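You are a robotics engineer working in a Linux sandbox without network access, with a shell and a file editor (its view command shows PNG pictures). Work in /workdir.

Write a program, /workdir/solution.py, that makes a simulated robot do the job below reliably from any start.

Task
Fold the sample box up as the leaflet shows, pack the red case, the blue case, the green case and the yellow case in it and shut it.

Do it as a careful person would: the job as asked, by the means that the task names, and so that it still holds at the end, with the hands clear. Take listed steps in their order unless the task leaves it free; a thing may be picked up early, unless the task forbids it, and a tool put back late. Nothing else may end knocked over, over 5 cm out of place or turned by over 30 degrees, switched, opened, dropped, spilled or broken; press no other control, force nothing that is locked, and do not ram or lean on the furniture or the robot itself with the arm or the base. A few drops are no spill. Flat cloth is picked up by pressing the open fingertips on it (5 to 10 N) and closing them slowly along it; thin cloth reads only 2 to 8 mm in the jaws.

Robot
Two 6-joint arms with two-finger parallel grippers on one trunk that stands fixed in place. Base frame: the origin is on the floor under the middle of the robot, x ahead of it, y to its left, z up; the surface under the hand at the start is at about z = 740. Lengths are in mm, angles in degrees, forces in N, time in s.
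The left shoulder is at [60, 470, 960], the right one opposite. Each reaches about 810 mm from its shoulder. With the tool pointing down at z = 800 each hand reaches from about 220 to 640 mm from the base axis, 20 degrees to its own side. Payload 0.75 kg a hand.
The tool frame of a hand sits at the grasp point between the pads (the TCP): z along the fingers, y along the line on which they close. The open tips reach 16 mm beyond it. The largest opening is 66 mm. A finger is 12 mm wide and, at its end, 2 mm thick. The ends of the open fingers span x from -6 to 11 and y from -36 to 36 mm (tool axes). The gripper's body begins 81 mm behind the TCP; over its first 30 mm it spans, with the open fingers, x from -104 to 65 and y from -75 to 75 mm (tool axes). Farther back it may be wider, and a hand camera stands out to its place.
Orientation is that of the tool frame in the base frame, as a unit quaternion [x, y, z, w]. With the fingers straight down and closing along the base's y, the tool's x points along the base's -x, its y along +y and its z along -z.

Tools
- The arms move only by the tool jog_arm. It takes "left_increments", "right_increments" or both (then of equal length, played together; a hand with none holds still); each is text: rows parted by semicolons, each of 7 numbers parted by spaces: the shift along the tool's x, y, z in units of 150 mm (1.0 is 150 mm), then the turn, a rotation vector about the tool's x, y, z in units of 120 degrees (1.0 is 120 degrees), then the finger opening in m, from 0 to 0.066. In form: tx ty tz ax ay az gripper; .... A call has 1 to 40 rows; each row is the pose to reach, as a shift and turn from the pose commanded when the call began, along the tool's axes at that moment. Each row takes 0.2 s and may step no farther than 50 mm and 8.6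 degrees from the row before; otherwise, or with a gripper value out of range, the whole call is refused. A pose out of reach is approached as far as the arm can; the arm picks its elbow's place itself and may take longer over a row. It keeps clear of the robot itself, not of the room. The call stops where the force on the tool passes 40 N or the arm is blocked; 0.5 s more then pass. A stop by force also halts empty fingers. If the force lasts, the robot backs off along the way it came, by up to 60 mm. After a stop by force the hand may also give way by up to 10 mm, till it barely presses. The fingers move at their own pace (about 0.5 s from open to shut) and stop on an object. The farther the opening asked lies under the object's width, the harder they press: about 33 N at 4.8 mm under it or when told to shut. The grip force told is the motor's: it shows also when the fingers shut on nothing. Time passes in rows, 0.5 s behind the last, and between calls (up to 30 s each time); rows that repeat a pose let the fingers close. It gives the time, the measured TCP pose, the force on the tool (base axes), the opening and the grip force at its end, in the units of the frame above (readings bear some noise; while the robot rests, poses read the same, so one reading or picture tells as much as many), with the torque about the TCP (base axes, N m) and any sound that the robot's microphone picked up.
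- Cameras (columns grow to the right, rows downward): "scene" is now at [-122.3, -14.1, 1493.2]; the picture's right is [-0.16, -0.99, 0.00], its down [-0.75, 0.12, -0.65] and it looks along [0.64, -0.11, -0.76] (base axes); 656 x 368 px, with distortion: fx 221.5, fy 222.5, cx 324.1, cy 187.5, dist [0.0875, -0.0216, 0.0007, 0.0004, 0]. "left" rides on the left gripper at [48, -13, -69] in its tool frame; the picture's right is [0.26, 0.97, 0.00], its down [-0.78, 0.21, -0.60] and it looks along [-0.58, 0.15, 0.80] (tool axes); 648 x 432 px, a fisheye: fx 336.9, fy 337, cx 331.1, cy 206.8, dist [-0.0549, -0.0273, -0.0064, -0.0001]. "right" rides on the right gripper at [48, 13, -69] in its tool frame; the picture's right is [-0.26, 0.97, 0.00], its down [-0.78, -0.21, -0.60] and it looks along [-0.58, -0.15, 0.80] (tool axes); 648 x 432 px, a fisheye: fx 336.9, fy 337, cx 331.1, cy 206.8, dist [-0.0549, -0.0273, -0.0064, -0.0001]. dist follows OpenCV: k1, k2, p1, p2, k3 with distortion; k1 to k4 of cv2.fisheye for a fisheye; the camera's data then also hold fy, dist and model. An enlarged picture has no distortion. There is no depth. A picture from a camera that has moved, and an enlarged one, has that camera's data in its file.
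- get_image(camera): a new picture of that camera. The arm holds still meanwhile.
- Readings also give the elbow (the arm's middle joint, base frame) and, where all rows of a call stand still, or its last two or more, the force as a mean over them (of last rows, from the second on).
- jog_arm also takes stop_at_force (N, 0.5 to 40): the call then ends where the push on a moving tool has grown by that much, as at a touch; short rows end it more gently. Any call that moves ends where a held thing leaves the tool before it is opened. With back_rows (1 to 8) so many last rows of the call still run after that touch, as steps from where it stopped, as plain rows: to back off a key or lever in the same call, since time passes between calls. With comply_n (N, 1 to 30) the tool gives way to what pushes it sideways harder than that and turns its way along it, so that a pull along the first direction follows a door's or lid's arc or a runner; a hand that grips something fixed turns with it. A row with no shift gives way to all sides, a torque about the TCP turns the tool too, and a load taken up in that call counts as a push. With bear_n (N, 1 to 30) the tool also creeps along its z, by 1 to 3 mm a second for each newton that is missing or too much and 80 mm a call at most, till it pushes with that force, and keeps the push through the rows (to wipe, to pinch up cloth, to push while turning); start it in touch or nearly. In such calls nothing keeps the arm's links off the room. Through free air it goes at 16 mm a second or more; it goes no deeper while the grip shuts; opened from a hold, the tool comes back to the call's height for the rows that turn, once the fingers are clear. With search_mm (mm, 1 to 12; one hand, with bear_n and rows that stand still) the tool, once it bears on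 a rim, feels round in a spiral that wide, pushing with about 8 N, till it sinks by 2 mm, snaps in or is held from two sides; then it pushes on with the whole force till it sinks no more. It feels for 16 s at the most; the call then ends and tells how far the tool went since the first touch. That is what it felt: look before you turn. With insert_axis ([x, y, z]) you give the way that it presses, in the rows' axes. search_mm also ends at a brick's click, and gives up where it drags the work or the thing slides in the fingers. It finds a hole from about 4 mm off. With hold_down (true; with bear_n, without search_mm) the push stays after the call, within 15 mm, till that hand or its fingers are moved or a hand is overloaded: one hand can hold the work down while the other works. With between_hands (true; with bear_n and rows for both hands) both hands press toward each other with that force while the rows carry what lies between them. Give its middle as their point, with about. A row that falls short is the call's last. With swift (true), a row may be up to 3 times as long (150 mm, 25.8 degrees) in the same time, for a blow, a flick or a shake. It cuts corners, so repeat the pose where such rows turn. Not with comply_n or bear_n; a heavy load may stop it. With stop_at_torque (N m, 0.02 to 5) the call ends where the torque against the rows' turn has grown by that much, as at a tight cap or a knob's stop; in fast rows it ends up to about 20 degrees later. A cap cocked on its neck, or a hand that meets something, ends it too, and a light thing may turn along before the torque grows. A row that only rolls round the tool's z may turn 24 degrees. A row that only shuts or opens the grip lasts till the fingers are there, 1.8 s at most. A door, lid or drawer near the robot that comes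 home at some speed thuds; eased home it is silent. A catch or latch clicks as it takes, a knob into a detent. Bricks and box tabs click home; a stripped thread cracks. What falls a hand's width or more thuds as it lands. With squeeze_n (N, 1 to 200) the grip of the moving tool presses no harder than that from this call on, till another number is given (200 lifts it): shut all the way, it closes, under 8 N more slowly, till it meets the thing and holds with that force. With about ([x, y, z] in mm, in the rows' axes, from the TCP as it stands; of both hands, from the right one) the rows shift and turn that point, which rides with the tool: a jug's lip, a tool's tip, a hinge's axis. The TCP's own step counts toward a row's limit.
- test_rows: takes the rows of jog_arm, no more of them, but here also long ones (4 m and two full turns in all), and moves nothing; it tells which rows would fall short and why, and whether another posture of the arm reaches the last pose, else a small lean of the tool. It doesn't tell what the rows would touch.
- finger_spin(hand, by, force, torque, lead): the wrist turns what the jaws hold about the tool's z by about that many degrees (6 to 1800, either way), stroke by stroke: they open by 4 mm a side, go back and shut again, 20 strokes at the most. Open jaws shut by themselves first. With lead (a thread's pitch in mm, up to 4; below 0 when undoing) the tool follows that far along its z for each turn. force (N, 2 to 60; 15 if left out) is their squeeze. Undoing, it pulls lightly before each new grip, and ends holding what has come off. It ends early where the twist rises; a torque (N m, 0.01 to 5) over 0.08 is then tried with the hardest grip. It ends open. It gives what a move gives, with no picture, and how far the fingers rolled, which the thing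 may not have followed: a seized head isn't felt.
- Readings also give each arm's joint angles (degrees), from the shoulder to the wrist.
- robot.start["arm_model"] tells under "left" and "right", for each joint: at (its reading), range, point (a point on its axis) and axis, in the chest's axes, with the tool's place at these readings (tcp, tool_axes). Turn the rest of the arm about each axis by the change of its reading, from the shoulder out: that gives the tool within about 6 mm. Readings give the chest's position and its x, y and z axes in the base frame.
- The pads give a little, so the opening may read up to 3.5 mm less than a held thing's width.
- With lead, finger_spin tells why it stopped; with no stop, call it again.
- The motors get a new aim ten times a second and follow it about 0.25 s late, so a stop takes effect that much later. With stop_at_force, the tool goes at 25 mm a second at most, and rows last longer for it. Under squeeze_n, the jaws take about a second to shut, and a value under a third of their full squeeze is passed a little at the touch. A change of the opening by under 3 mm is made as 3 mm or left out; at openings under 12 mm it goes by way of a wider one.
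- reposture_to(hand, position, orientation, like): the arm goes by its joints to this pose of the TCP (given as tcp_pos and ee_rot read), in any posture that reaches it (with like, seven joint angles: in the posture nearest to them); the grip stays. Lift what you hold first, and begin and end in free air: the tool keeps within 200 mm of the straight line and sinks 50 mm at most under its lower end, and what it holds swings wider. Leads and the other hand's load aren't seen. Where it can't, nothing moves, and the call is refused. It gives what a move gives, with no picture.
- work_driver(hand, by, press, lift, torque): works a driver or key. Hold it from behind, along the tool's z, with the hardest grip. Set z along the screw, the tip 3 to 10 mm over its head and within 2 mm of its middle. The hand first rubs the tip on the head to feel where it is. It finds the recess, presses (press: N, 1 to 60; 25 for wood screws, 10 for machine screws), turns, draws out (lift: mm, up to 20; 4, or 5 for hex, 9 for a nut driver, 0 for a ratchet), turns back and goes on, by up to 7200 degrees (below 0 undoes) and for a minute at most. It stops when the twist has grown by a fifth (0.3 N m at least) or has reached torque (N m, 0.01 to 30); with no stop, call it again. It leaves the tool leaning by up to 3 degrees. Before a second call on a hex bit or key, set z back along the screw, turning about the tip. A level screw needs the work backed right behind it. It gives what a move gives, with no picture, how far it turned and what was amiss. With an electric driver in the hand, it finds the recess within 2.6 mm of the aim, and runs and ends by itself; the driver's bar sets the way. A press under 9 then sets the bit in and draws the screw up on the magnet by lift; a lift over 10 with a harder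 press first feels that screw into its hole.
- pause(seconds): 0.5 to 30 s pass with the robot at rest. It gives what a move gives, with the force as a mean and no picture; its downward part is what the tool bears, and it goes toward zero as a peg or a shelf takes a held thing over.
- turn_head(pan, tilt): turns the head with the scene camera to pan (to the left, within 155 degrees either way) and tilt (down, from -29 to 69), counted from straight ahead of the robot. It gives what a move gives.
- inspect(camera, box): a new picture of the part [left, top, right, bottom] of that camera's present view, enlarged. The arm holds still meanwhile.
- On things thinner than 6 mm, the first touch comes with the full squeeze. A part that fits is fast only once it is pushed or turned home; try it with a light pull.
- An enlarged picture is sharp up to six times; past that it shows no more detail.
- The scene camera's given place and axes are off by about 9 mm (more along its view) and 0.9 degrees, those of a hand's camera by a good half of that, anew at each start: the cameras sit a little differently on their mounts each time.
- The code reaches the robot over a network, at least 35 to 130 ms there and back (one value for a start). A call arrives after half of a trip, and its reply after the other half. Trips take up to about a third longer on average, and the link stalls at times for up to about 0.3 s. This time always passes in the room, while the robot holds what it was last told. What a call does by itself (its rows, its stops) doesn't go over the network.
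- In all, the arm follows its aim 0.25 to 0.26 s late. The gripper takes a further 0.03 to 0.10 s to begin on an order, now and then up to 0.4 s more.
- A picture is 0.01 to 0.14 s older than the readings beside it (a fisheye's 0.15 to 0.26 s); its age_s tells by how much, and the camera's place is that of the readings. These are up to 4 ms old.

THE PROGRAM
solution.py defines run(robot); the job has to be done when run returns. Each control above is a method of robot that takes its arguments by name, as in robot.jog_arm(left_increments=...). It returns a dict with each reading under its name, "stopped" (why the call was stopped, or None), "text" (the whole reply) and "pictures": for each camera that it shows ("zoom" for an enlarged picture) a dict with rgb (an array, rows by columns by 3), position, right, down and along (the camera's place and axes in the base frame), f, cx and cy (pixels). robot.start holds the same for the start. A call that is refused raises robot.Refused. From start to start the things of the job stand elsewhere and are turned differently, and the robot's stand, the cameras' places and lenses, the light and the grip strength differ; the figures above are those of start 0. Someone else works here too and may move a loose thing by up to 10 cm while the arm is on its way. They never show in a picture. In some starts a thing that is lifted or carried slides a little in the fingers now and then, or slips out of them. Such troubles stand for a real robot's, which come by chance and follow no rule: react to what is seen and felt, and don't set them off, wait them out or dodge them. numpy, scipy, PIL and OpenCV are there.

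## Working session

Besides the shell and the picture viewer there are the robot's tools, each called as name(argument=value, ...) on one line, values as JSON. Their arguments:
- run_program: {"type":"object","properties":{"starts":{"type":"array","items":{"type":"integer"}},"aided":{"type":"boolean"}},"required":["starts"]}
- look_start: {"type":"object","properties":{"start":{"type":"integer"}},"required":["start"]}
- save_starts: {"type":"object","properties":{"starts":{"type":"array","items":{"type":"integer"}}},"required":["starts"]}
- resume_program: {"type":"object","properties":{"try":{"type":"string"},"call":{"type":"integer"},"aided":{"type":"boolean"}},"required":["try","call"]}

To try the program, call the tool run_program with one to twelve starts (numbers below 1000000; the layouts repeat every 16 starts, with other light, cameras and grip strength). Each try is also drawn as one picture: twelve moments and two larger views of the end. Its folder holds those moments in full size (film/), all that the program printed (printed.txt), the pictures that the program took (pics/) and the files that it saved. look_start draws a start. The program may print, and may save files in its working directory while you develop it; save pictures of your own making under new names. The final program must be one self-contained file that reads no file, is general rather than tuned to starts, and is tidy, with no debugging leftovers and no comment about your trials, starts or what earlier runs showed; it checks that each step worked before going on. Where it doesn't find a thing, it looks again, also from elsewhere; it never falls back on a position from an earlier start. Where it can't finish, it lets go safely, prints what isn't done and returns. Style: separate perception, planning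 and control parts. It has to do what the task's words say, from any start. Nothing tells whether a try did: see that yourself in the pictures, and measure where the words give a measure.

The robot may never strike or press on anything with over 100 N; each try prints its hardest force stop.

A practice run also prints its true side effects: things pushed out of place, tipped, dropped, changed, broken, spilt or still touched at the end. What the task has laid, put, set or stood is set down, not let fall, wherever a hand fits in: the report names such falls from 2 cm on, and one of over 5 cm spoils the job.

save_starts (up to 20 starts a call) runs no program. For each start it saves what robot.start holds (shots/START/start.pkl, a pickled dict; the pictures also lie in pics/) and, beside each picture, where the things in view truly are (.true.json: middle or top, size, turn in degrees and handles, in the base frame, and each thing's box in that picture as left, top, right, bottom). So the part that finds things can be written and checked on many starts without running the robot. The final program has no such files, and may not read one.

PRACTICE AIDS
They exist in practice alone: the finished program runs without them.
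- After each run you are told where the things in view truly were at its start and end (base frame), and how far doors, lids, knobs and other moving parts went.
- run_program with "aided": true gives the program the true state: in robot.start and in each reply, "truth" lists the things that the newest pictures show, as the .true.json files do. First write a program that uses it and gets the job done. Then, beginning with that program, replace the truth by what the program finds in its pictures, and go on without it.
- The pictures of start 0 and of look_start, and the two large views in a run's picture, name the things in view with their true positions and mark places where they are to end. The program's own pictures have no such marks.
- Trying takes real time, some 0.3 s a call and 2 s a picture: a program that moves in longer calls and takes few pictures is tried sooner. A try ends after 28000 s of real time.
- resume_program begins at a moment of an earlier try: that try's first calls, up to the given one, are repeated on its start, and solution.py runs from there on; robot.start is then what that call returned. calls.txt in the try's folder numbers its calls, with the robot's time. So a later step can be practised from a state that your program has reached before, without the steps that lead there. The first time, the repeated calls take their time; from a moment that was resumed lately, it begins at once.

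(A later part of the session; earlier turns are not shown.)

View /tmp/x.png

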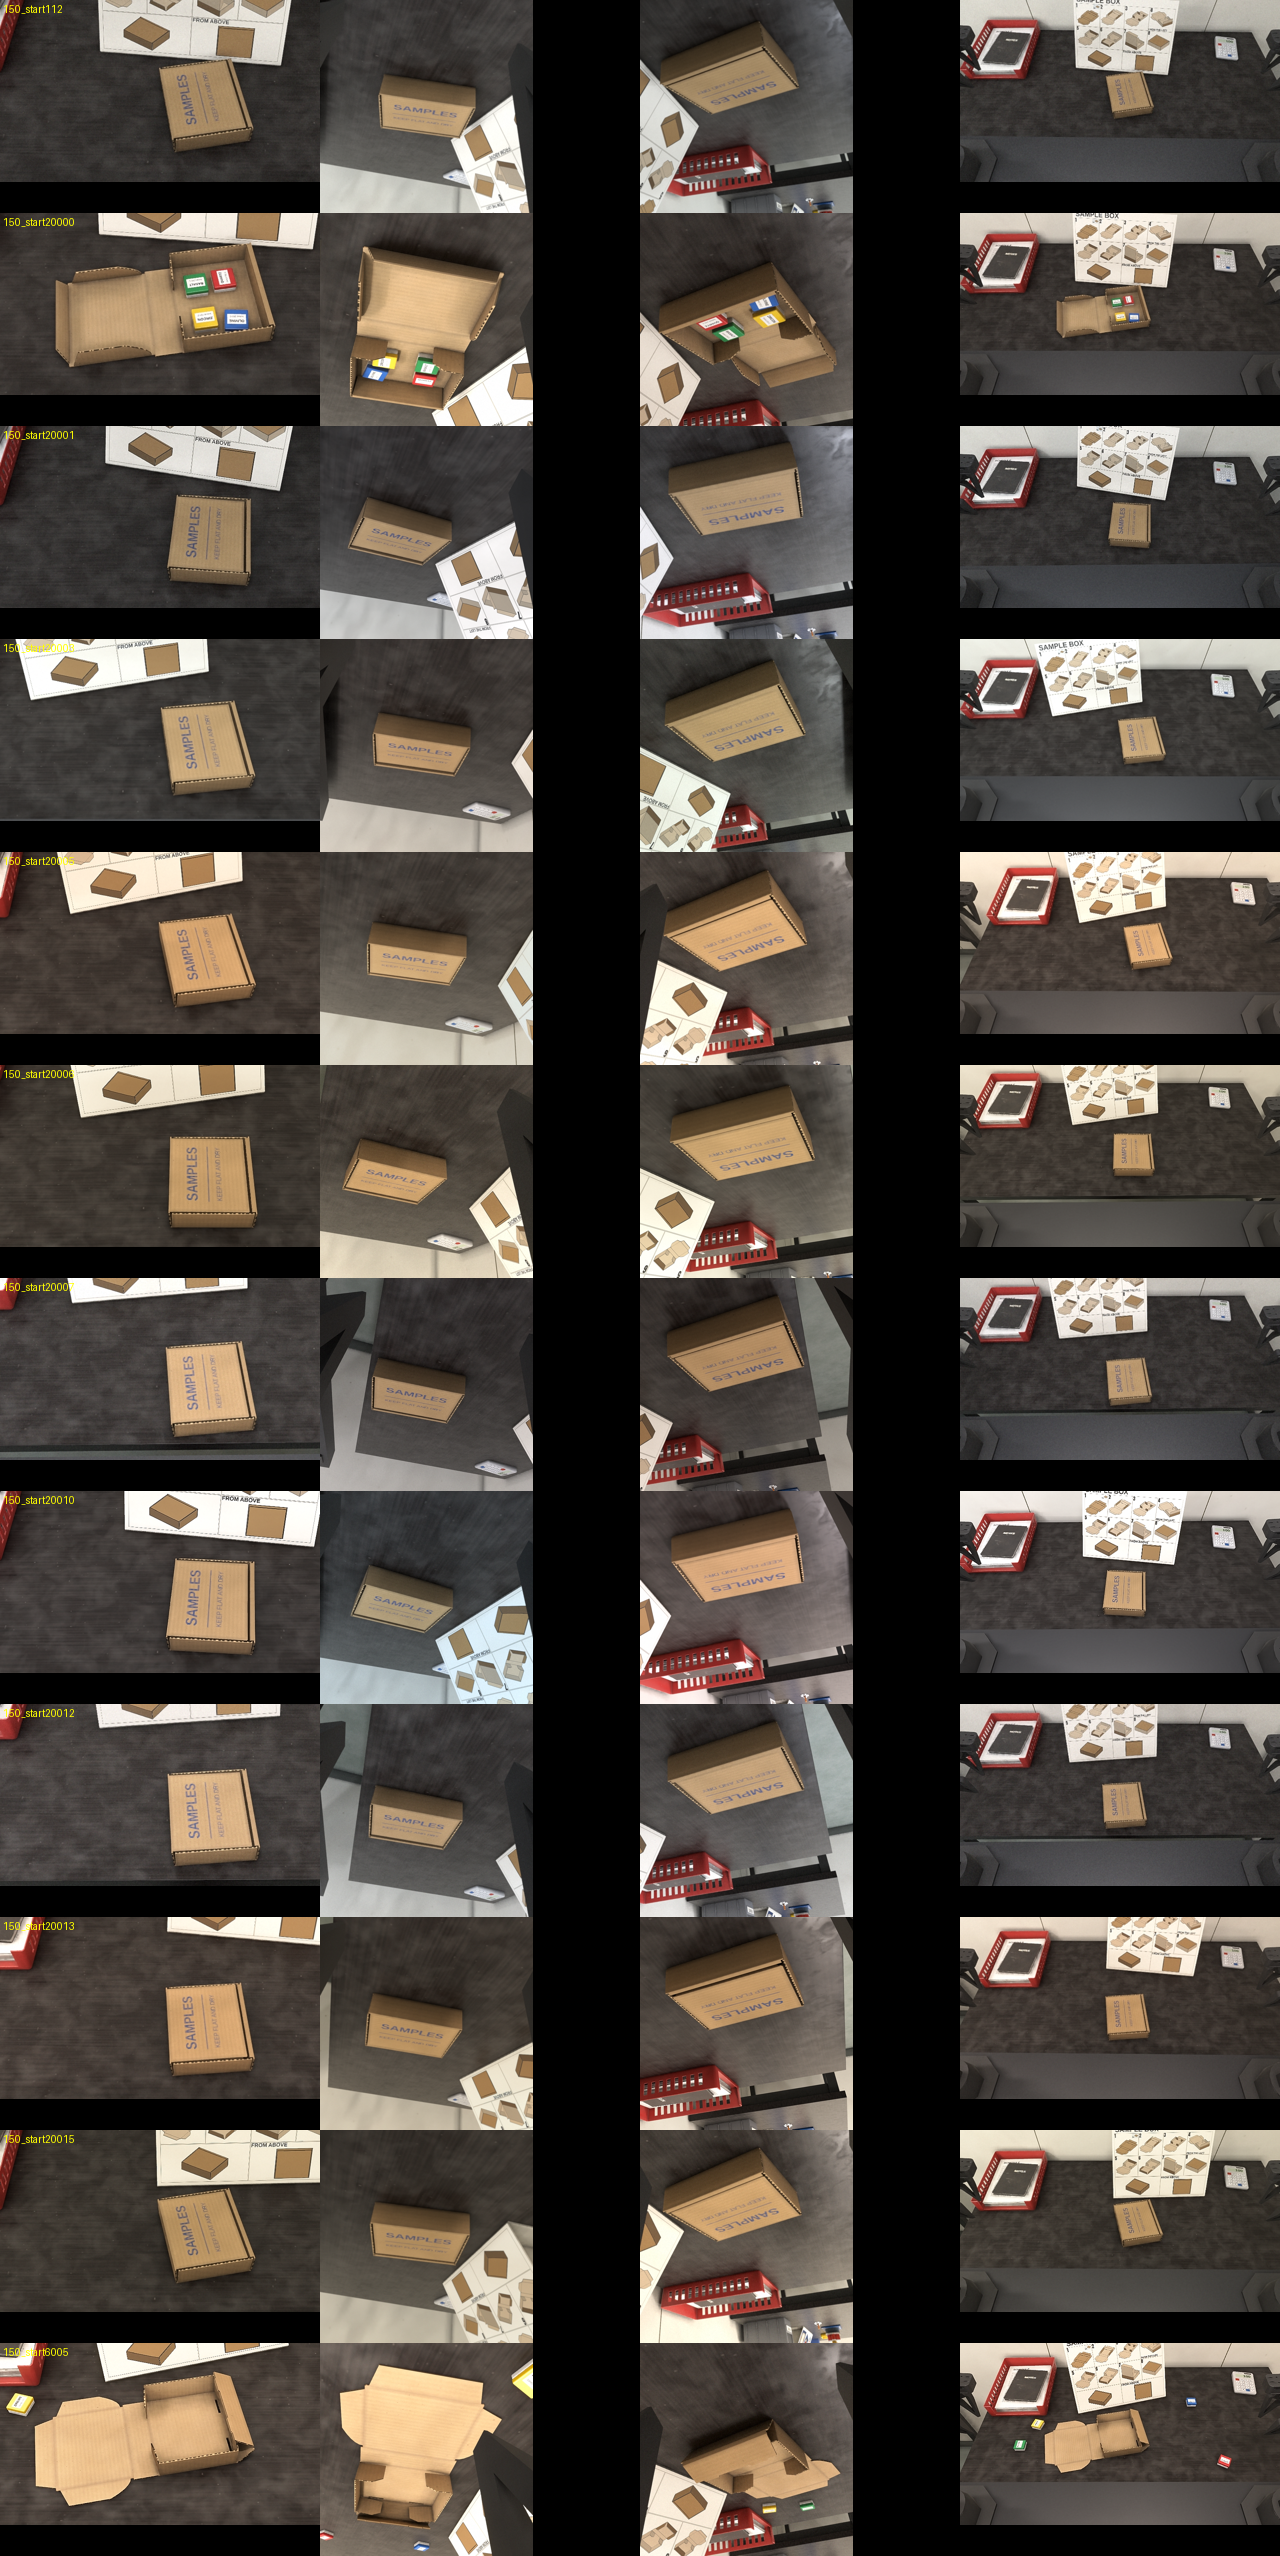

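```bash
cd /workdir && cat src/skills.py
```

```text
from plan import *

# ======================================================================================
# Skills
# ======================================================================================


TABLE = block((190, 800), (-560, 560), (TABLE_Z,))


def around(xy, size):
    return block(xy[0] + vec(-size, size), xy[1] + vec(-size, size), (TABLE_Z + CASE_HEIGHT,))


class Cell:
    """The robot, and what its cameras tell."""

    def __init__(self, robot):
        self.robot = robot
        self.estimate = Estimate(robot.start)
        self.motion = Motion(robot, self.estimate)
        self.hands = self.motion.hands
        self.gains = {}
        self.room = Room(None, {})
        self.drawings = []
        self.searched = {}      # the poses of cases that a search has found, until they are taken
        self.astray = {}        # where a case that has to be looked for has left the hand

    def solids(self):
        return [s for h in self.hands.values() for s in arm_solids(h.name, h.tool, h.width)]

    def picture(self, camera):
        return self.robot.get_image(camera=camera)["pictures"][camera]

    def zoom(self, points, margin=6, name="scene"):
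        """An enlarged picture that holds these points of the base frame."""
        whole = self.overview if name == "scene" else self.estimate.hand_view(name, self.hands[name].read)
        pixels = project(whole, apply(inverse(self.estimate.camera(name, whole)), points))
        size = vec(*whole["rgb"].shape[1::-1])
        low = np.clip(pixels.min(0) - margin, 0, size - 60)
        high = np.clip(pixels.max(0) + margin, low + 60, size)
        return self.robot.inspect(camera=name, box=[int(v) for v in (*low, *high)])["pictures"]["zoom"]

    def parked(self):
        return [name for name, hand in self.hands.items() if gap_between(hand.goal, park_pose(name))[0] < 1]

    def corners(self, names=PANELS):
        poses = panel_poses(self.estimate.angles)
        return np.vstack([apply(self.estimate.box @ poses[n], np.c_[PANELS[n][3], np.zeros(len(PANELS[n][3]))])
                          for n in names])

    def find_box(self):
        """Find the flat blank, whichever way round it lies. The head stays where it has seen it from."""
        est = self.estimate
        prior = est.x.copy(), est.cov.copy()
        middle = vec(0, (FLAP_END_V + INNER_END_V) / 2, 0)
        for pan, tilt in ((0, 55), (0, 48), (15, 55), (-15, 55)):
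            est.x, est.cov = prior[0].copy(), prior[1].copy()
            self.robot.turn_head(pan=pan, tilt=tilt)
            self.overview = self.picture("scene")
            place = find_blank(self.overview, est.camera("scene", self.overview), self.solids())
            est.reset(est.BOX, place, (30, 30, 5))
            zoom = self.zoom(self.corners(), 10)
            for guess in (place, vec(*apply(on_table(*place), 2 * middle)[:2], wrap(place[2] + 180))):
                est.x, est.cov = prior[0].copy(), prior[1].copy()
                est.reset(est.BOX, guess, (30, 30, 5))
                fitting, _ = est.see_box("scene", zoom, self.solids(), (20, 14, 10, 6, 4, 3, 3))
                print("blank", place, fitting)  # dev
                if fitting > 130:
                    self.gains["scene"] = colour_gains(zoom, est.camera("scene", zoom), est.box)
                    self.first_yaw = est.x[est.BOX][2]
                    return
        raise Failed("the flat box is not to be seen")

    def look_at_table(self):
        """Find the cases, and the first time also whatever else stands on the table."""
        picture = self.zoom(TABLE)
        camera = self.estimate.camera("scene", picture)
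        clear = clear_view(picture, camera, self.solids(), 2)
        found = {colour: find_case(picture, camera, self.gains["scene"], colour, clear) for colour in CASE_SPOTS}
        self.room.cases = self.searched | {colour: case for colour, case in found.items()
                                           if case is not None and lies_flat(self.searched.get(colour, case))}
        if self.room.distances is None:
            known = [self.corners([name]) for name in PANELS]
            known += [apply(case, case_block(0, 20, 48)) for case in self.room.cases.values()]
            self.room.distances = find_obstacles(picture, camera, clear, known)
            card = card_evidence(picture["rgb"] * self.gains["scene"], clear)[..., 0] > 0
            self.drawings = find_drawings(picture, camera, card, self.room.distances)

    def view(self, name, points):
        picture = self.zoom(points, 13, name)
        camera = self.estimate.camera(name, picture)
        hiding = self.solids() + [apply(case, case_block(0, 22, 44)) for case in self.room.cases.values()]
        hiding += self.drawings if name == "scene" else []
        return View(name, picture, camera, self.gains[name], clear_view(picture, camera, hiding, 4), points)

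    def observe(self, *hinges, place_only=False):
        """Look where the box lies now and how it is folded; these hinges have been worked on."""
        est = self.estimate
        for _ in range(4):
            before = est.state
            guesses = likely_states(before, hinges[0]) if hinges else [before]
            points = np.vstack([state_corners(guess) for guess in guesses])
            fit = BoxFit([self.view(name, points) for name in ["scene"] + self.parked()], before)
            est.state = fit.place(before) if place_only else fit.solve(guesses, hinges)
            if np.abs(est.state - before)[:3] @ (1, 1, 3) < 16:
                break
        if len(self.parked()) == 2:
            self.look_at_table()

    def see_case(self, colour, hand):
        picture = self.picture(hand)
        camera = self.estimate.camera(hand, picture)
        return find_case(picture, camera, self.gains[hand], colour, clear_view(picture, camera, self.solids(), 2),
                         self.room.cases[colour][:2, 3])

    def case_view(self, colour, name, points):
        picture = self.zoom(points, 4, name)
        camera = self.estimate.camera(name, picture)
        others = [apply(case, case_block(0, 21, 44)) for case in self.room.without([colour]).cases.values()]
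        return CaseView(picture, camera, self.gains[name], colour, clear_view(picture, camera, self.solids() + others, 1))


class Hands(Cell):
    """Moves of the hands that every step is made of."""

    def room_at(self, hand, tool, opening, gap=12, cases=()):
        """By how many mm a hand at this pose is farther from the box, the cases and the room than it has to be."""
        points = hand_points(hand, tool, opening)
        return min(box_clearance(apply(inverse(self.estimate.box), points), self.estimate.angles) - gap,
                   apply(tool, BODY_POINTS[hand])[:, 2].min() - TABLE_Z - 8,
                   self.room.clearance(np.eye(4)[None], Shadow(points - TABLE_Z * UP, lambda p: p[:, :2]))[0] - 4,
                   *(case_clearance(points, case) - 5 for case in cases))

    def travel(self, hand, tool, grip=None, height=110, pace=46, **options):
        other = next(h for h in self.hands.values() if h.name != hand)
        others = arm_points(other.name, other.tool, other.width)
        opening = max(self.hands[hand].width, grip or 0)

        def room_at(T):
            return min(self.room_at(hand, T, opening), arms_apart(others, arm_points(hand, T, opening)) - 28)
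        poses = find_route(hand, self.hands[hand].goal, tool, height, room_at)
        self.motion.move(hand, Way(poses[0], pace=25), *[Way(T, grip, pace=pace) for T in poses[1:-1]],
                         Way(poses[-1], grip, pace=25), free=True, **options)

    def park(self, *hands):
        for hand in hands or sorted(SIDE, key=lambda h: -self.hands[h].tip[2]):
            if gap_between(self.hands[hand].goal, park_pose(hand))[0] > 1:
                self.travel(hand, park_pose(hand), WIDE_OPEN)

    def retreat(self):
        """Let go and get both hands clear, wherever they were stopped."""
        for _ in range(6):
            with contextlib.suppress(Stopped):
                regained = [self.motion.regain(name) for name in self.hands]
                for hand in self.hands.values():
                    if hand.tip[2] < TABLE_Z + 110:
                        opening = min(hand.width + 12, WIDE_OPEN)
                        self.motion.move(hand.name, Way(hand.goal, opening, rest=3), Way(hand.goal @ pose((0, 0, -45)), pace=8))
                if all(regained):
                    return self.park()
        raise Failed("the hands are caught")

    def calibrate(self, hand):
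        """Look at the flat blank from several sides, to learn where the hand and its camera truly are.
        False if the pictures do not match."""
        est, s = self.estimate, SIDE[hand]
        views = [((0, 20 + 40 * s, 45), 20, 0), ((0, 30 * s, 110), 10, 60), ((0, 60 + 60 * s, 120), 15, -60),
                 ((-20, 60 + 130 * s, 90), -10, 0), ((20, 60 * s, 100), 30, 0),
                 ((0, 60, 160), 10, 30), ((0, 60 + 90 * s, 150), 0, -30), ((0, 90 * s, 140), 20, 0)]
        matched = 0
        for at, lean, roll in views:
            p = apply(est.box, at)
            p[0] = np.clip(p[0], 300, 440)
            poses = [tip_at(p, leaning(bearing(hand, p), lean + more, roll)) for more in (0, 10, 20, 30)]
            T = next((T for T in poses if joint_margin(hand, T) > 3 and self.room_at(hand, T, WIDE_OPEN) > 0), None)
            if T is None or matched == 4:
                continue
            self.travel(hand, T, WIDE_OPEN, height=90)
            picture = self.picture(hand)
            if hand in self.gains:
                matched += est.match_box(hand, picture, self.solids(), (40, 30, 20, 12, 8, 5, 3, 3) if matched < 2 else (16, 10, 6, 3, 3))
            else:
                est.see_fingers(hand, picture, self.hands[hand].width)
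                self.gains[hand] = colour_gains(picture, est.camera(hand, picture), est.box)
        self.park(hand)
        return matched >= 2

    def survey(self):
        """Find the blank and calibrate both hands on it; all over again if it is moved meanwhile."""
        est = self.estimate
        prior = est.x.copy(), est.cov.copy()
        for hand in SIDE:
            self.motion.reposture(hand, park_pose(hand))
        for _ in range(4):
            est.x, est.cov, self.gains, self.room = prior[0].copy(), prior[1].copy(), {}, Room(None, {})
            self.find_box()
            self.look_at_table()
            calibrated = all(self.calibrate(hand) for hand in SIDE)
            state = est.state
            moved = BoxFit([self.view("scene", state_corners(state))], state).place(state) - state
            print("moved", calibrated, moved[:3])  # dev
            if calibrated and np.abs(moved[:3]) @ (1, 1, 3) < 12:
                self.room.distances = None
                self.look_at_table()
                est.state = BoxFit([self.view(hand, state_corners(state)) for hand in SIDE], state).aim(state)
                return
        raise Failed("the hands' cameras do not find the box")

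    def approach(self, stroke):
        way = stroke.first.seen_from(self.estimate.box)
        self.travel(stroke.hand, way.tool, way.grip)

    def aim(self, stroke):
        """Look once more where the box is, and set the hand exactly at the stroke's start."""
        self.observe(place_only=True)
        self.motion.move(stroke.hand, stroke.first.seen_from(self.estimate.box), free=True)
        self.motion.settle(stroke.hand)

    def do(self, stroke, *runs, push=0.0, **options):
        """Play runs of a stroke, with a force (base axes) on top of the planned one."""
        for run in runs:
            ways = [way.seen_from(self.estimate.box) for way in stroke.runs[run]]
            for way in ways:
                way.force += push
            self.motion.move(stroke.hand, *ways, **options)
            self.note(stroke, run)  # dev


class Handling(Hands):
    """Moving the cases and the box."""

    def packed(self):
        """The poses in the box frame of the cases that lie upright and well within it."""
        poses = {colour: inverse(self.estimate.box) @ case for colour, case in self.room.cases.items() if lies_flat(case)}
        return {colour: pose(CARD * UP) @ T for colour, T in poses.items()
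                if not distance_to_block(apply(T, case_block())[:, :2], vec(-74, -57), vec(74, 62)).any()}

    def look_down_on(self, xy):
        """Bring a hand's camera over a point of the table. Gives the hand, or None."""
        options = [(hand, tip_at((*xy, TABLE_Z + 95), leaning(bearing(hand, (*xy, 0)), lean, roll)))
                   for lean in (0, 15, 30, 45) for hand in sorted(SIDE, key=lambda h: -SIDE[h] * xy[1]) for roll in (0, 180, 90, -90)]
        for hand, tool in options:
            if joint_margin(hand, tool) > 4 and self.room_at(hand, tool, WIDE_OPEN) > 0:
                self.travel(hand, tool, WIDE_OPEN)
                return hand
        return None

    def search_case(self, colour):
        """Find a case whichever way up it lies: with the head's camera where it slipped and on the whole table,
        then with a hand's camera from above."""
        free = self.room.distances > 8
        places = [self.astray.pop(colour)] if colour in self.astray else []
        places.append(self.estimate.box[:2, 3])
        sightings = [self.case_view(colour, "scene", points).locate(free) for points in [around(xy, 160) for xy in places] + [TABLE]]
        print("   sightings", sightings)  # dev
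        places = [xy for xy, area in sightings if area > 900] + [xy for xy, area in sightings if 150 < area <= 900] + places
        for xy in places + [vec(x, y) for x in (330, 560) for y in (-380, -130, 130, 380)]:
            from_head = self.case_view(colour, "scene", around(xy, 130))
            hand = self.look_down_on(xy)
            if hand:
                views = [from_head, self.case_view(colour, hand, around(xy, 75))]
                self.park(hand)
                near = np.hypot(MAP_X[:, None] - xy[0], MAP_Y - xy[1]) < 110
                case, area = max((fit_case(views, view.locate(free & near)[0]) for view in views), key=lambda fit: fit[1])
                if area > 600:
                    if lies_flat(case):
                        case[2, 3] = TABLE_Z
                    self.room.cases[colour] = self.searched[colour] = case
                    return
        raise Failed(f"the {colour} case is not to be seen")

    def case_move(self, colour, case, targets):
        others = self.room.without([colour]).cases.values()

        def room_at(hand, tool, opening):
            return self.room_at(hand, tool, opening, 4, others)
        for opening in (62, 50):
            move = find_case_move(list(case_picks(case, opening, room_at)), targets(), room_at)
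            if move:
                return *move, opening
        return None

    def carry(self, colour, targets):
        """Take a case to the first of the targets() that a hand can take it to. False if there is none."""
< truncated lines 286-370 >
...rce=(0, 0, -4)), Way(raised(est.box @ way.tool, 15), pace=5)]
                         for name, way in presses.items()})
        self.park()
        self.observe()

    def arrange(self, task, *later):
        """The worker and the holder for a task. If need be, cases are put out of the way, and the box is
        moved to where the hands reach it, for the later tasks too."""
        for _ in range(20):
            box, angles, room = self.estimate.box, self.estimate.angles, self.room.without(self.packed())
            chosen = task.choice(box[None], room, 4)
            if chosen:
                taken = room.placed(box[None], chosen[0].shadow.low)[0]
                blockers = room.near(taken, 12)
            else:
                target = find_place(task, later, box, angles, room, self.first_yaw)
                way = np.vstack([slide_between(box, [target], f) for f in np.linspace(0.2, 1, 9)])
                rims = room.placed(way, blank_shadow(angles).low)
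                taken = np.vstack(rims)
                blockers = room.near(taken, 8) + room.near(rims[-1], 20)
            if self.astray:
                self.search_case(next(iter(self.astray)))
            elif blockers:
                if not self.set_aside(blockers[0], taken):
                    raise Failed(f"no hand can take the {blockers[0]} case out of the way")
            elif chosen:
                return chosen
            else:
                self.slide_box(target)
        raise Failed("the box would not go to where the hands reach it")


class Job(Handling):
    """The steps of the leaflet. Each is tried until the pictures show it done."""

    def until(self, what, done, step, tries, hinges=()):
        self.made = collections.Counter()       # the strokes of each kind that this step has taken
        for _ in range(tries):
            if done():
                return
            try:
                step()
                self.park()
            except Stopped as stop:
                print(f"A move was cut short ({stop}).")
                self.retreat()
            self.observe(*hinges)
            if hinges:
                print("Measured:", ", ".join(f"{hinge} {self.angle(hinge):.0f}" for hinge in hinges), "degrees.")
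        if not done():
            raise Failed(what)

    def angle(self, hinge):
        return self.estimate.angles[hinge]

    def crack(self, hinge, *later):
        """Start a flap that lies flat. The finger has met its edge once it has pushed the box along a little."""
        stroke, _ = self.arrange(crack_task(hinge), *later)
        est, hand = self.estimate, self.hands[stroke.hand]
        outward = (est.box @ stroke.frame)[:3, 0]
        self.approach(stroke)
        self.aim(stroke)
        self.do(stroke, "touch")
        ease = 0.0
        for pull in np.arange(2, 12, 1.5):
            self.do(stroke, "draw", push=ease * UP - pull * outward)
            short = stroke.miss("draw", inverse(est.box) @ hand.tool)[0]
            if short < 0.5:
                break
            ease = max(ease + 0.7 * (hand.felt[2] - 13), 0)
        est.x[est.BOX] += min(short - 3, 0) * outward
        self.do(stroke, "press")
        hand.feel_table()
        push = np.clip(hand.felt[2] - 28, -9, 4) * UP
        self.do(stroke, "lift", push=push - 5 * outward, squeeze_n=(17, 24)[self.made["crack"] % 2])
        self.made["crack"] += 1
        self.do(stroke, "tilt", push=push, squeeze_n=10)
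        self.do(stroke, "leave")

    def hold(self, holder):
        self.approach(holder)
        self.aim(holder)
        if "pinch" in holder.runs:
            self.do(holder, "reach")
            self.do(holder, "pinch", squeeze_n=15)
        self.do(holder, "press")
        if apply(holder.runs["press"][-1].tool, TIP)[2] < 10 and "pinch" not in holder.runs:
            self.hands[holder.hand].feel_table()

    def release(self, worker, holder):
        self.do(worker, "leave")
        self.park(worker.hand)
        self.do(holder, "leave")

    def fold(self, task, *later):
        """Fold a part beyond its place and keep it there a while, so that the crease sets."""
        worker, holder = self.arrange(task, *later)
        self.hold(holder)
        self.approach(worker)
        self.aim(worker)
        self.do(worker, *(run for run in ("fold", "press") if run in worker.runs))
        self.motion.pause(6)
        self.made["fold"] += 1
        self.release(worker, holder)

    def fold_flap(self, hinge, *later):
        def step():
            if self.angle(hinge) < 11:
                self.crack(hinge, sweep_task(hinge, self.estimate.angles), *later)
            else:
                self.fold(sweep_task(hinge, self.estimate.angles), *later)

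        def up():
            return self.angle(hinge) > FLAPS[hinge].enough - np.clip(self.made["fold"] - 2, 0, 5)
        self.until(f"the {hinge} is not up", up, step, 24, [hinge])

    def fold_ear(self, ear, *later):
        self.until(f"the {ear} is not in", lambda: self.angle(ear) > (70 if "front" in ear else 86),
                   lambda: self.fold(ear_task(ear, self.estimate.angles), *later), 4, [ear])

    def stand_front(self):
        sprung = [round(self.angle(hinge)) for hinge in ("front", "top", "inner")]
        worker, holder = self.arrange(roll_task(*sprung) if sprung[0] > 20 else roll_task())
        self.hold(holder)
        self.approach(worker)
        self.aim(worker)
        self.do(worker, "stand", squeeze_n=200)
        return worker, holder

    def crease_top(self):
        worker, holder = self.stand_front()
        self.made["crease"] += 1
        self.do(worker, "crease")
        self.motion.pause(3)
        self.do(worker, "back")
        self.park(worker.hand)
        self.do(holder, "leave")

    def bend_top(self):
        worker, holder = self.arrange(bend_task(self.angle("front"), self.angle("top")), roll_task())
        self.hold(holder)
        self.approach(worker)
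        self.aim(worker)
        self.made["bend"] += 1
        self.do(worker, "stand")
        hand = self.hands[worker.hand]
        for more in range(0, 32, 2):
            self.do(worker, "press", push=-more * UP)
            flat = worker.miss("press", inverse(self.estimate.box) @ hand.tool)[2] < -0.5
            if np.linalg.norm(hand.felt) > (33 if flat else 36):
                break
        self.motion.pause(3)
        self.release(worker, holder)

    def square_side(self, side):
        """A side that leans out lifts its ear into the way of the inner wall."""
        stroke, _ = self.arrange(Task(square_strokes(side)), roll_task())
        self.approach(stroke)
        self.aim(stroke)
        self.do(stroke, "pinch", "leave", squeeze_n=200)
        self.park()
        self.observe(side)

    def roll_front(self):
        for side in ("side+", "side-"):
            if self.angle(side) < 83:
                self.square_side(side)
        worker, holder = self.stand_front()
        hand = self.hands[worker.hand]
        self.motion.clicks, self.pressed = 0, False
        self.made["roll"] += 1
        self.do(worker, "roll")
        if worker.miss("roll", inverse(self.estimate.box) @ hand.tool)[2] > 12:
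            print("   roll stuck")  # dev
            self.do(worker, "back")
            self.park(worker.hand)
            self.do(holder, "leave")
            return
        self.do(worker, "swing")
        self.lock_tabs(worker)
        self.release(worker, holder)

    def sink_tabs(self, stroke):
        """A hard pinch brings the tabs over their slots, but friction lets them sink only under a light one."""
        for before in ((), ("rock",), ("rock",)):
            self.do(stroke, *before, "pinch", squeeze_n=200)
            for runs in (("again",), ("rock", "pinch")) * 2:
                if self.hands[stroke.hand].width > 10.5:
                    self.do(stroke, *runs)
            for run, squeeze in (("ease", 6), ("ease", 4), ("nudge", 5), ("drag", 10)):
                self.do(stroke, run, squeeze_n=squeeze)
                if self.motion.clicks:
                    return

    def lock_tabs(self, stroke):
        self.sink_tabs(stroke)
        self.do(stroke, "open", squeeze_n=200)

    def pinch_front(self):
        stroke, _ = self.arrange(Task(pinch_strokes()))
        self.approach(stroke)
        self.aim(stroke)
        self.do(stroke, "reach")
        self.lock_tabs(stroke)
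        self.do(stroke, "leave")
        self.pressed = False

    def press_ridge(self):
        stroke, _ = self.arrange(Task(ridge_strokes()))
        self.approach(stroke)
        self.aim(stroke)
        self.do(stroke, "press", "leave")
        self.seated, self.pressed = self.motion.clicks > 0, True

    def fold_front(self):
        def rolled():
            """The wall stands only while the inner wall holds it: rolled in, or jammed against the floor."""
            jammed = not self.motion.clicks and 135 < self.angle("top") + self.angle("inner") < 165
            return self.angle("front") > 80 and not jammed

        def step():
            front, bent = self.angle("front"), self.angle("top") + self.angle("inner")
            if rolled():
                est.state = with_angles(est.state, ROLLED)
                self.pinch_front() if self.pressed else self.press_ridge()
            elif front + bent < 8:
                self.crack("top", roll_task())
            elif bent < (66 if self.made["crease"] < 2 else 48):
                self.crease_top()
            elif front < 70 and bent > 85 and self.made["roll"] > self.made["bend"]:
                self.bend_top()
            else:
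                self.roll_front()
        est, self.seated, self.pressed = self.estimate, False, False
        self.until("the front wall is not locked", lambda: rolled() and self.seated, step, 20, ["front", "top", "inner"])
        est.state = with_angles(est.state, ROLLED)

    def pack(self, colour, *later):
        def in_place():
            case = self.packed().get(colour)
            return case is not None and colour not in self.astray and (self.made["no grip"] or any(
                np.abs(apply(inverse(packed_pose(spot)) @ case, case_block())[:, :2]).max() < 30 for spot in CASE_SPOTS))

        def step():
            if colour in self.astray:
                self.search_case(colour)
            elif colour not in self.room.cases:
                return self.search_case(colour)
            if lies_flat(self.room.cases[colour]):
                side = "left" if (inverse(self.estimate.box) @ self.room.cases[colour])[1, 3] > 0 else "right"
                self.arrange(Task(put_strokes(colour, side)), *later)
            if colour in self.room.cases and not (self.carry(colour, lambda: free_spots(colour, self.estimate.box, self.room))
                                                  or self.set_aside(colour)):
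                self.made["no grip"] += 1
        self.until(f"the {colour} case is not packed", in_place, step, 10)

    def check_cases(self, *later):
        for colour in CASE_SPOTS:
            self.pack(colour, *later)

    def raise_back(self):
        """Lift the lid by its flap so that a finger gets under it, and stand the back wall up with it."""
        angles = self.estimate.angles
        holders = list(floor_strokes([{**angles, "back": back} for back in (60, 96)], self.packed().values()))
        scoop = Task(back_strokes(max(angles["back"], 4)), holders)
        if angles["back"] < 3.5:
            worker, holder = self.arrange(Task(lift_strokes(angles["flap"], 40), holders), scoop, lid_task())
            self.hold(holder)
            self.approach(worker)
            self.aim(worker)
            self.do(worker, "pinch", "lift", squeeze_n=200)
        else:
            worker, holder = self.arrange(scoop, lid_task())
            self.hold(holder)
            self.approach(worker)
            self.aim(worker)
            self.do(worker, "fold")
            self.motion.pause(5)
        self.release(worker, holder)

    def lower_lid(self, hand):
        """Bring the lid to where the edge of its flap is just above the front wall: a few mm down at the most."""
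        start, lowered = hand.goal, 0.0
        for _ in range(4):
            self.observe("back", "lid")
            short = 71 - (self.angle("back") + self.angle("lid") - 90)
            print("   lid short", short)  # dev
            before, lowered = lowered, np.clip(lowered + 1.3 * short, 0, 9)
            if abs(short) < 1.3 or lowered == before:
                return
            self.motion.move(hand.name, Way(raised(start, -lowered), force=hand.force, pace=2))

    def close_lid(self):
        worker, holder = self.arrange(lid_task())
        lid, pusher = self.hands[worker.hand], self.hands[holder.hand]
        self.hold(holder)
        self.approach(worker)
        self.aim(worker)
        self.do(worker, "fold")
        self.do(holder, "off")
        self.do(worker, "low")
        self.lower_lid(lid)
        self.do(holder, "brace")
        height = lid.tip[2]
        for k in range(8):
            self.motion.move(lid.name, Way(raised(lid.goal, -4), force=(0, 0, -3), pace=2))
            self.note(worker, "tuck")  # dev
            if height - lid.tip[2] > 12:
                break
            if k >= 3:
                self.motion.move(pusher.name, Way(raised(pusher.goal, 5), force=pusher.force, pace=2))
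        self.do(holder, "leave")
        for force in range(3, 16, 2):
            self.do(worker, "press", push=-force * UP)
            if worker.miss("press", inverse(self.estimate.box) @ lid.tool)[2] < 0:
                break
        self.motion.pause(5)
        self.do(worker, "leave")

    def shut_lid(self):
        def shut():
            return self.angle("back") > 82 and self.angle("back") + self.angle("lid") > 176
        self.until("the lid is not shut", shut, lambda: self.raise_back() if self.angle("back") < 25 else self.close_lid(),
                   7, ["back", "lid", "flap"])

    def steps(self):
        sides = [crack_task("side-"), crack_task("side+")]
        front = [crack_task("top"), roll_task()]
        lid = [crack_task("wing-"), crack_task("wing+"), crack_task("flap"), lid_task()]
        return ([("side+", lambda: self.fold_flap("side+", sides[0], *front)),
                 ("side-", lambda: self.fold_flap("side-", *front))]
                + [(ear, lambda ear=ear: self.fold_ear(ear, *front)) for ear in ("back ear+", "back ear-", "front ear+", "front ear-")]
                + [("front", self.fold_front)]
                + [(colour, lambda colour=colour: self.pack(colour, *lid)) for colour in CASE_SPOTS]
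                + [("checking the cases", lambda: self.check_cases(*lid))]
                + [(hinge, lambda k=k, hinge=hinge: self.fold_flap(hinge, *lid[k + 1:])) for k, hinge in enumerate(("wing-", "wing+", "flap"))]
                + [("checking the cases again", lambda: self.check_cases(lid_task())), ("lid", self.shut_lid)])
```

```bash
cd /workdir && sed -n 283,375p src/skills.py; sed -n 440,492p src/plan.py; grep -n "CASE_SPOTS =" -A3 src/*.py; cat src/main.py
```

```text
    def carry(self, colour, targets):
        """Take a case to the first of the targets() that a hand can take it to. False if there is none."""
        case = self.room.cases[colour]
        move = self.case_move(colour, case, targets)
        if move is None:
            return False
        name, planned, put, opening = move
        hand = self.hands[name]
        self.travel(name, planned @ pose((0, 0, -60)), opening)
        seen = self.searched.pop(colour) if colour in self.searched else self.see_case(colour, name)
        if seen is not None and np.linalg.norm(seen[:2, 3] - case[:2, 3]) < 20:
            turned = wrap(heading(seen[:, 0]) - heading(case[:, 0]), 90)
            pick = pose(seen[:3, 3], rz(turned)) @ pose(-case[:3, 3]) @ planned
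            self.motion.move(name, Way(pick @ pose((0, 0, -28))), free=True)
            self.motion.settle(name)
            self.motion.move(name, Way(pick, pace=8))
            self.motion.move(name, Way(pick, 0, rest=6), squeeze_n=200)
            print("   grip", colour, name, hand.width, hand.tip - apply(pick, TIP), lean_of(pick), lean_of(put))  # dev
            if abs(hand.width - CASE_WIDTH + 1) < 4:
                self.set_down(colour, hand, put)
                if not upright(put @ inverse(planned) @ case):
                    self.astray[colour] = hand.tip[:2]
            self.motion.move(name, Way(hand.goal, min(hand.width + 12, WIDE_OPEN), rest=4), Way(hand.goal @ pose((0, 0, -28)), pace=8))
        self.park()
        self.observe()
        return True

    def set_down(self, colour, hand, put):
        try:
            self.travel(hand.name, raised(put, 62), height=70, pace=30, carrying=True)
            self.motion.move(hand.name, Way(raised(put, 24), pace=12), free=True, carrying=True)
            self.motion.settle(hand.name, carrying=True)
            self.motion.move(hand.name, Way(put, force=(0, 0, -3), pace=5, rest=1), carrying=True)
            print("   put", hand.width, hand.tip - apply(put, TIP), hand.felt)  # dev
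        except Stopped:
            self.astray[colour] = hand.tip[:2]
            raise

    def set_aside(self, colour, taken=np.zeros((0, 2))):
        """Put a case down within easy reach, out of the way of the box and of the taken points. One that
        is not upright is turned as far toward that as one grip allows. False if no hand can take it."""
        places = spare_places(colour, self.estimate.box, np.vstack([taken, self.corners()[:, :2]]), self.room)

        def on_edge():
            edges = (place @ resting_case(90) for place in places[:8] + places[24::5])
            return (edge for edge in edges if self.case_move(colour, edge, lambda: places))
        ways = [lambda: places, on_edge, lambda: [place @ resting_case(180) for place in places]]
        return any(self.carry(colour, targets) for targets in ways[:1 if upright(self.room.cases[colour]) else 3])

    def slide_box(self, target):
        """Press on the card and slide it. The hand that it turns about presses lightly, so as not to brake it."""
        est = self.estimate
        ends = np.array([est.box, target])
        choices = (task.choice(ends, self.room, 2) for task in slide_tasks(est.angles, self.packed().values()))
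        strokes = [stroke for stroke in next(filter(None, choices), ()) if stroke]
        if not strokes:
            raise Failed("no hand can slide the box")
        for stroke in strokes:
            self.approach(stroke)
            self.aim(stroke)
            self.do(stroke, "press")
        start, presses = est.box, {stroke.hand: stroke.runs["press"][0] for stroke in strokes}
        held = {name: apply(inverse(start), self.hands[name].tip) for name in presses}
        lengths = {name: np.linalg.norm(apply(target, held[name]) - self.hands[name].tip) for name in presses}
        wanted = {name: 5 + 10 * (length / max(lengths.values())) ** 2 for name, length in lengths.items()}
        forces, leads = dict(wanted), {name: np.zeros(3) for name in presses}

        def drag(box):
            self.motion.run({name: [Way(pose(leads[name]) @ box @ way.tool, force=-forces[name] * UP, pace=12)]
                             for name, way in presses.items()})
            for name in presses:
                forces[name] = np.clip(forces[name] + 0.6 * (wanted[name] - self.hands[name].felt[2]), 3, 24)
            print("   slide", [(n[0], self.hands[n].felt, round(float(forces[n]))) for n in presses])  # dev
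        for f in np.linspace(0, 1, int(max(lengths.values()) / 20) + 2):
            drag(blend(start, target, f))
        for _ in range(3):
            short = {name: (apply(target, held[name]) - self.hands[name].tip) * (1, 1, 0) for name in presses}
            if max(np.linalg.norm(v) for v in short.values()) < 3:
                break
            leads = {name: leads[name] + v for name, v in short.items()}
            drag(target)
        tips = [self.hands[name].tip for name in presses]
        marks = list(held.values())
        yaw = heading(tips[1] - tips[0]) - heading(marks[1] - marks[0]) if len(tips) > 1 else heading(start[:, 0])
        est.x[est.BOX] = (*(tips[0] - rz(yaw) @ marks[0])[:2], wrap(yaw))
        print("   slid to", est.x[est.BOX], "for", target[:2, 3], heading(target[:, 0]), len(tips), "hands")  # dev
        self.motion.run({name: [Way(est.box @ way.tool, force=(0, 0, -4)), Way(raised(est.box @ way.tool, 15), pace=5)]
                         for name, way in presses.items()})
        self.park()
        self.observe()

    def arrange(self, task, *later):
        off_cases = min((case_clearance(stroke.points, case) for case in cases), default=np.inf)
        off_box = min(box_clearance(stroke.points, angles) for angles in states) if off_cases > 0.5 else 0
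        if off_box > 5:
            stroke.cost += 8 * max(10 - off_box, 0) + 15 * max(3.5 - off_cases, 0)
            yield stroke


def square_strokes(side):
    """Pinch a side so that it stands upright."""
    for hand, along, lean, flip in variants((0, 30), (0, 15, -15)):
        def at(z, opening):
            return jaws((0, z), 0, 4, opening, flip, lean)
        yield Stroke(hand, crease_frame(side, along), cost=abs(lean), hover=[Way(at(54, 36), 36)],
                     pinch=[Way(at(14, 36), pace=10), Way(at(14, 0), 0, rest=4)],
                     leave=[Way(at(14, 26), 26, rest=2), Way(at(54, 26), pace=12)])


def clamp_strokes(force=22):
    """Pinch a side at its foot so that it stands upright, and press the box on the table."""
    for side in ("side+", "side-"):
        for hand, (along, away), flip in itertools.product(SIDE, ((45, 0), (34, 15), (18, 28)), (1, -1)):
            lean = -away if "+" in side else away

            def at(x, z, opening):
                return jaws((x, z), -1, 3, opening, flip, lean)
            yield Stroke(hand, crease_frame(side, along), cost=abs(lean) / 3,
                         hover=[Way(at(-8, 52, 36), 36)],
                         reach=[Way(at(-8, 4, 36), pace=10)],
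                         pinch=[Way(at(-CARD / 2, 4, CARD), 0, pace=4, rest=4)],
                         press=[Way(at(-CARD / 2, CARD / 2, CARD), force=(0, 0, -force), pace=4, rest=1)],
                         leave=[Way(at(-CARD / 2, 5, CARD), pace=4), Way(at(-8, 6, 20), 20, rest=1),
                                Way(at(-8, 52, 20), pace=12)])


CASE_LEANS = (0, 10, -10, 20, -20, 30, -30, 40, -40, 50, -50)


def case_grip(lean):
    """The tool in a case's frame, closing along its x."""
    return tip_at((0, 0, 5 + TIP_HALF_WIDTH * abs(sin(lean))), leaning(90, lean))


def packed_pose(colour):
    return pose((*CASE_SPOTS[colour], CARD))


def put_strokes(colour, hand):
    for lean, yaw in itertools.product(CASE_LEANS[:5], (0, 180)):
        T = packed_pose(colour) @ pose(R=rz(yaw)) @ case_grip(lean)
        yield Stroke(hand, cost=abs(lean), put=[Way(T, 52)])


class Task:
src/boxmodel.py:115:CASE_SPOTS = {"red": (38, -25), "blue": (-38, -25), "green": (38, 28), "yellow": (-38, 28)}
src/boxmodel.py-116-
src/boxmodel.py-117-
src/boxmodel.py-118-def case_block(low=0.0, high=CASE_HEIGHT, width=CASE_WIDTH):
from skills import *


def run(robot):
    job = Job(robot)
    todo = [("looking round", job.survey)] + job.steps()
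    try:
        while todo:
            todo[0][1]()
            print(f"Done: {todo.pop(0)[0]}.")
    except Exception as reason:
        print(f"Stopped: {reason}. Not done: {', '.join(name for name, _ in todo)}.")
        try:
            job.retreat()
        except (Failed, robot.Refused):
            print("The hands could not be taken clear.")
```

```bash
cd /workdir && ls runs/150_start20000; ls runs/150_start20000/pics | tail -30; tail -30 runs/150_start20000/calls.txt | cut -c1-200; grep -n "def find_case" -A45 src/vision.py | head -120
```

```text
calls.txt
film
film.png
pics
printed.txt
solution.py
786_zoom.json
786_zoom.png
787_zoom.json
787_zoom.png
789_zoom.json
789_zoom.png
790_zoom.json
790_zoom.png
810_zoom.json
810_zoom.png
811_zoom.json
811_zoom.png
812_zoom.json
812_zoom.png
813_zoom.json
813_zoom.png
815_zoom.json
815_zoom.png
816_zoom.json
816_zoom.png
824_zoom.json
824_zoom.png
838_zoom.json
838_zoom.png
839_zoom.json
839_zoom.png
840_zoom.json
840_zoom.png
841_zoom.json
841_zoom.png
757 1340.5 s inspect
758 1340.6 s inspect
759 1341.6 s jog_arm
760 1342.4 s jog_arm
761 1343.4 s jog_arm
762 1344.1 s jog_arm
763 1344.9 s jog_arm
764 1346.3 s jog_arm
765 1352.2 s jog_arm
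766 1352.3 s inspect
767 1353.2 s jog_arm
768 1353.9 s jog_arm
769 1354.7 s jog_arm
770 1355.5 s jog_arm
771 1356.2 s jog_arm
772 1361.4 s jog_arm
773 1362.8 s jog_arm
774 1369.3 s pause
775 1371.1 s jog_arm
776 1376.6 s jog_arm
777 1378.0 s jog_arm
778 1384.4 s jog_arm
779 1384.5 s inspect
780 1384.6 s inspect
781 1384.7 s inspect
782 1386.4 s inspect
783 1387.5 s reposture_to
784 1388.3 s reposture_to
785 1389.5 s jog_arm
786 1390.7 s jog_arm
374:def find_case(picture, camera, gains, colour, clear, near=None):
375-    """The pose of a case (its origin under its middle) that best explains a patch of its colour, or None."""
376-    mask = (colour_mask(picture["rgb"] * gains, colour) & (clear > 0)).astype("f4")
377-    xs, ys = (MAP_X, MAP_Y) if near is None else (np.arange(-140, 140, 2.0) + at for at in near[:2])
378-    cell = xs[1] - xs[0]
379-    pixels = table_view(picture, camera, xs, ys, TABLE_Z + CASE_HEIGHT - 2)
380-    top = cv2.remap(mask, pixels, None, cv2.INTER_LINEAR)
381-    inner, outer = (cv2.boxFilter(top, -1, (int(mm / cell) | 1,) * 2) * mm ** 2 for mm in (50, 100))
382-    scores = (inner - 2 * (outer - inner)) / CASE_WIDTH ** 2
383-    i, j = np.unravel_index(scores.argmax(), scores.shape)
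384-    if scores[i, j] < 0.2:
385-        return None
386-    xs, ys = (np.arange(-44, 44, 0.5) + at for at in (xs[i], ys[j]))
387-    top = cv2.remap(mask, table_view(picture, camera, xs, ys, TABLE_Z + CASE_HEIGHT), None, cv2.INTER_LINEAR)
388-    count, labels, stats, _ = cv2.connectedComponentsWithStats((top > 0.5).astype(np.uint8))
389-    patches = [k for k in range(1, count) if stats[k, 4] > 0.15 * stats[1:, 4].max()]
390-    rows, columns = np.nonzero(np.isin(labels, patches))
391-    hull = cv2.convexHull(np.c_[xs[rows], ys[columns]].astype("f4"))[:, 0]
392-    skirt = COLOURED_DEPTH * (camera[:2, 3] - hull.mean(0)) / (camera[2, 3] - TABLE_Z - CASE_HEIGHT)
393-    best = None
394-    for yaw in np.arange(0, 90, 1.0):
395-        axes = rz(yaw)[:2, :2]
396-        low, high = (hull @ axes).min(0) - np.minimum(skirt @ axes, 0), (hull @ axes).max(0) - np.maximum(skirt @ axes, 0)
397-        if best is None or np.sum(high - low) < best[0].sum():
398-            best = (high - low, axes @ (low + high) / 2, yaw)
399-    size, middle, yaw = best
400-    return on_table(*middle, yaw) if np.abs(size - CASE_WIDTH).max() < 11 else None
401-
402-
403-class CaseView:
404-    """What an enlarged picture shows of a case that may lie any way up: its coloured lid and its white base."""
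405-
406-    def __init__(self, picture, camera, gains, colour, clear):
407-        self.picture, self.camera = picture, camera
408-        rgb = cv2.GaussianBlur((picture["rgb"] * gains).astype("f4"), (0, 0), 0.8)
409-        low, high = rgb.min(2), rgb.max(2)
410-        self.coloured = colour_mask(rgb, colour) & (clear > 0)
411-        self.white = (low > 0.78 * high) & (low > 0.42 * np.percentile(high, 99.8)) & (clear > 0)
412-        either = self.white | self.coloured
413-        self.worth = (clear > 0) * np.stack([0 * low, 1.0 * either + self.white - 1, 3.0 * self.coloured + either - 2, 2.0 * either - 1])
414-
415-    def locate(self, free):
416-        """Where on the free part of the map most of the case's colours are, and how many mm2 they cover."""
417-        pixels = table_view(self.picture, self.camera, MAP_X, MAP_Y, TABLE_Z + CASE_HEIGHT)
418-        top = cv2.remap((self.white + 3.0 * self.coloured).astype("f4"), pixels, None, cv2.INTER_LINEAR) * free
419-        inner, outer = (cv2.boxFilter(top, -1, (cells, cells), normalize=False) for cells in (15, 25))
```

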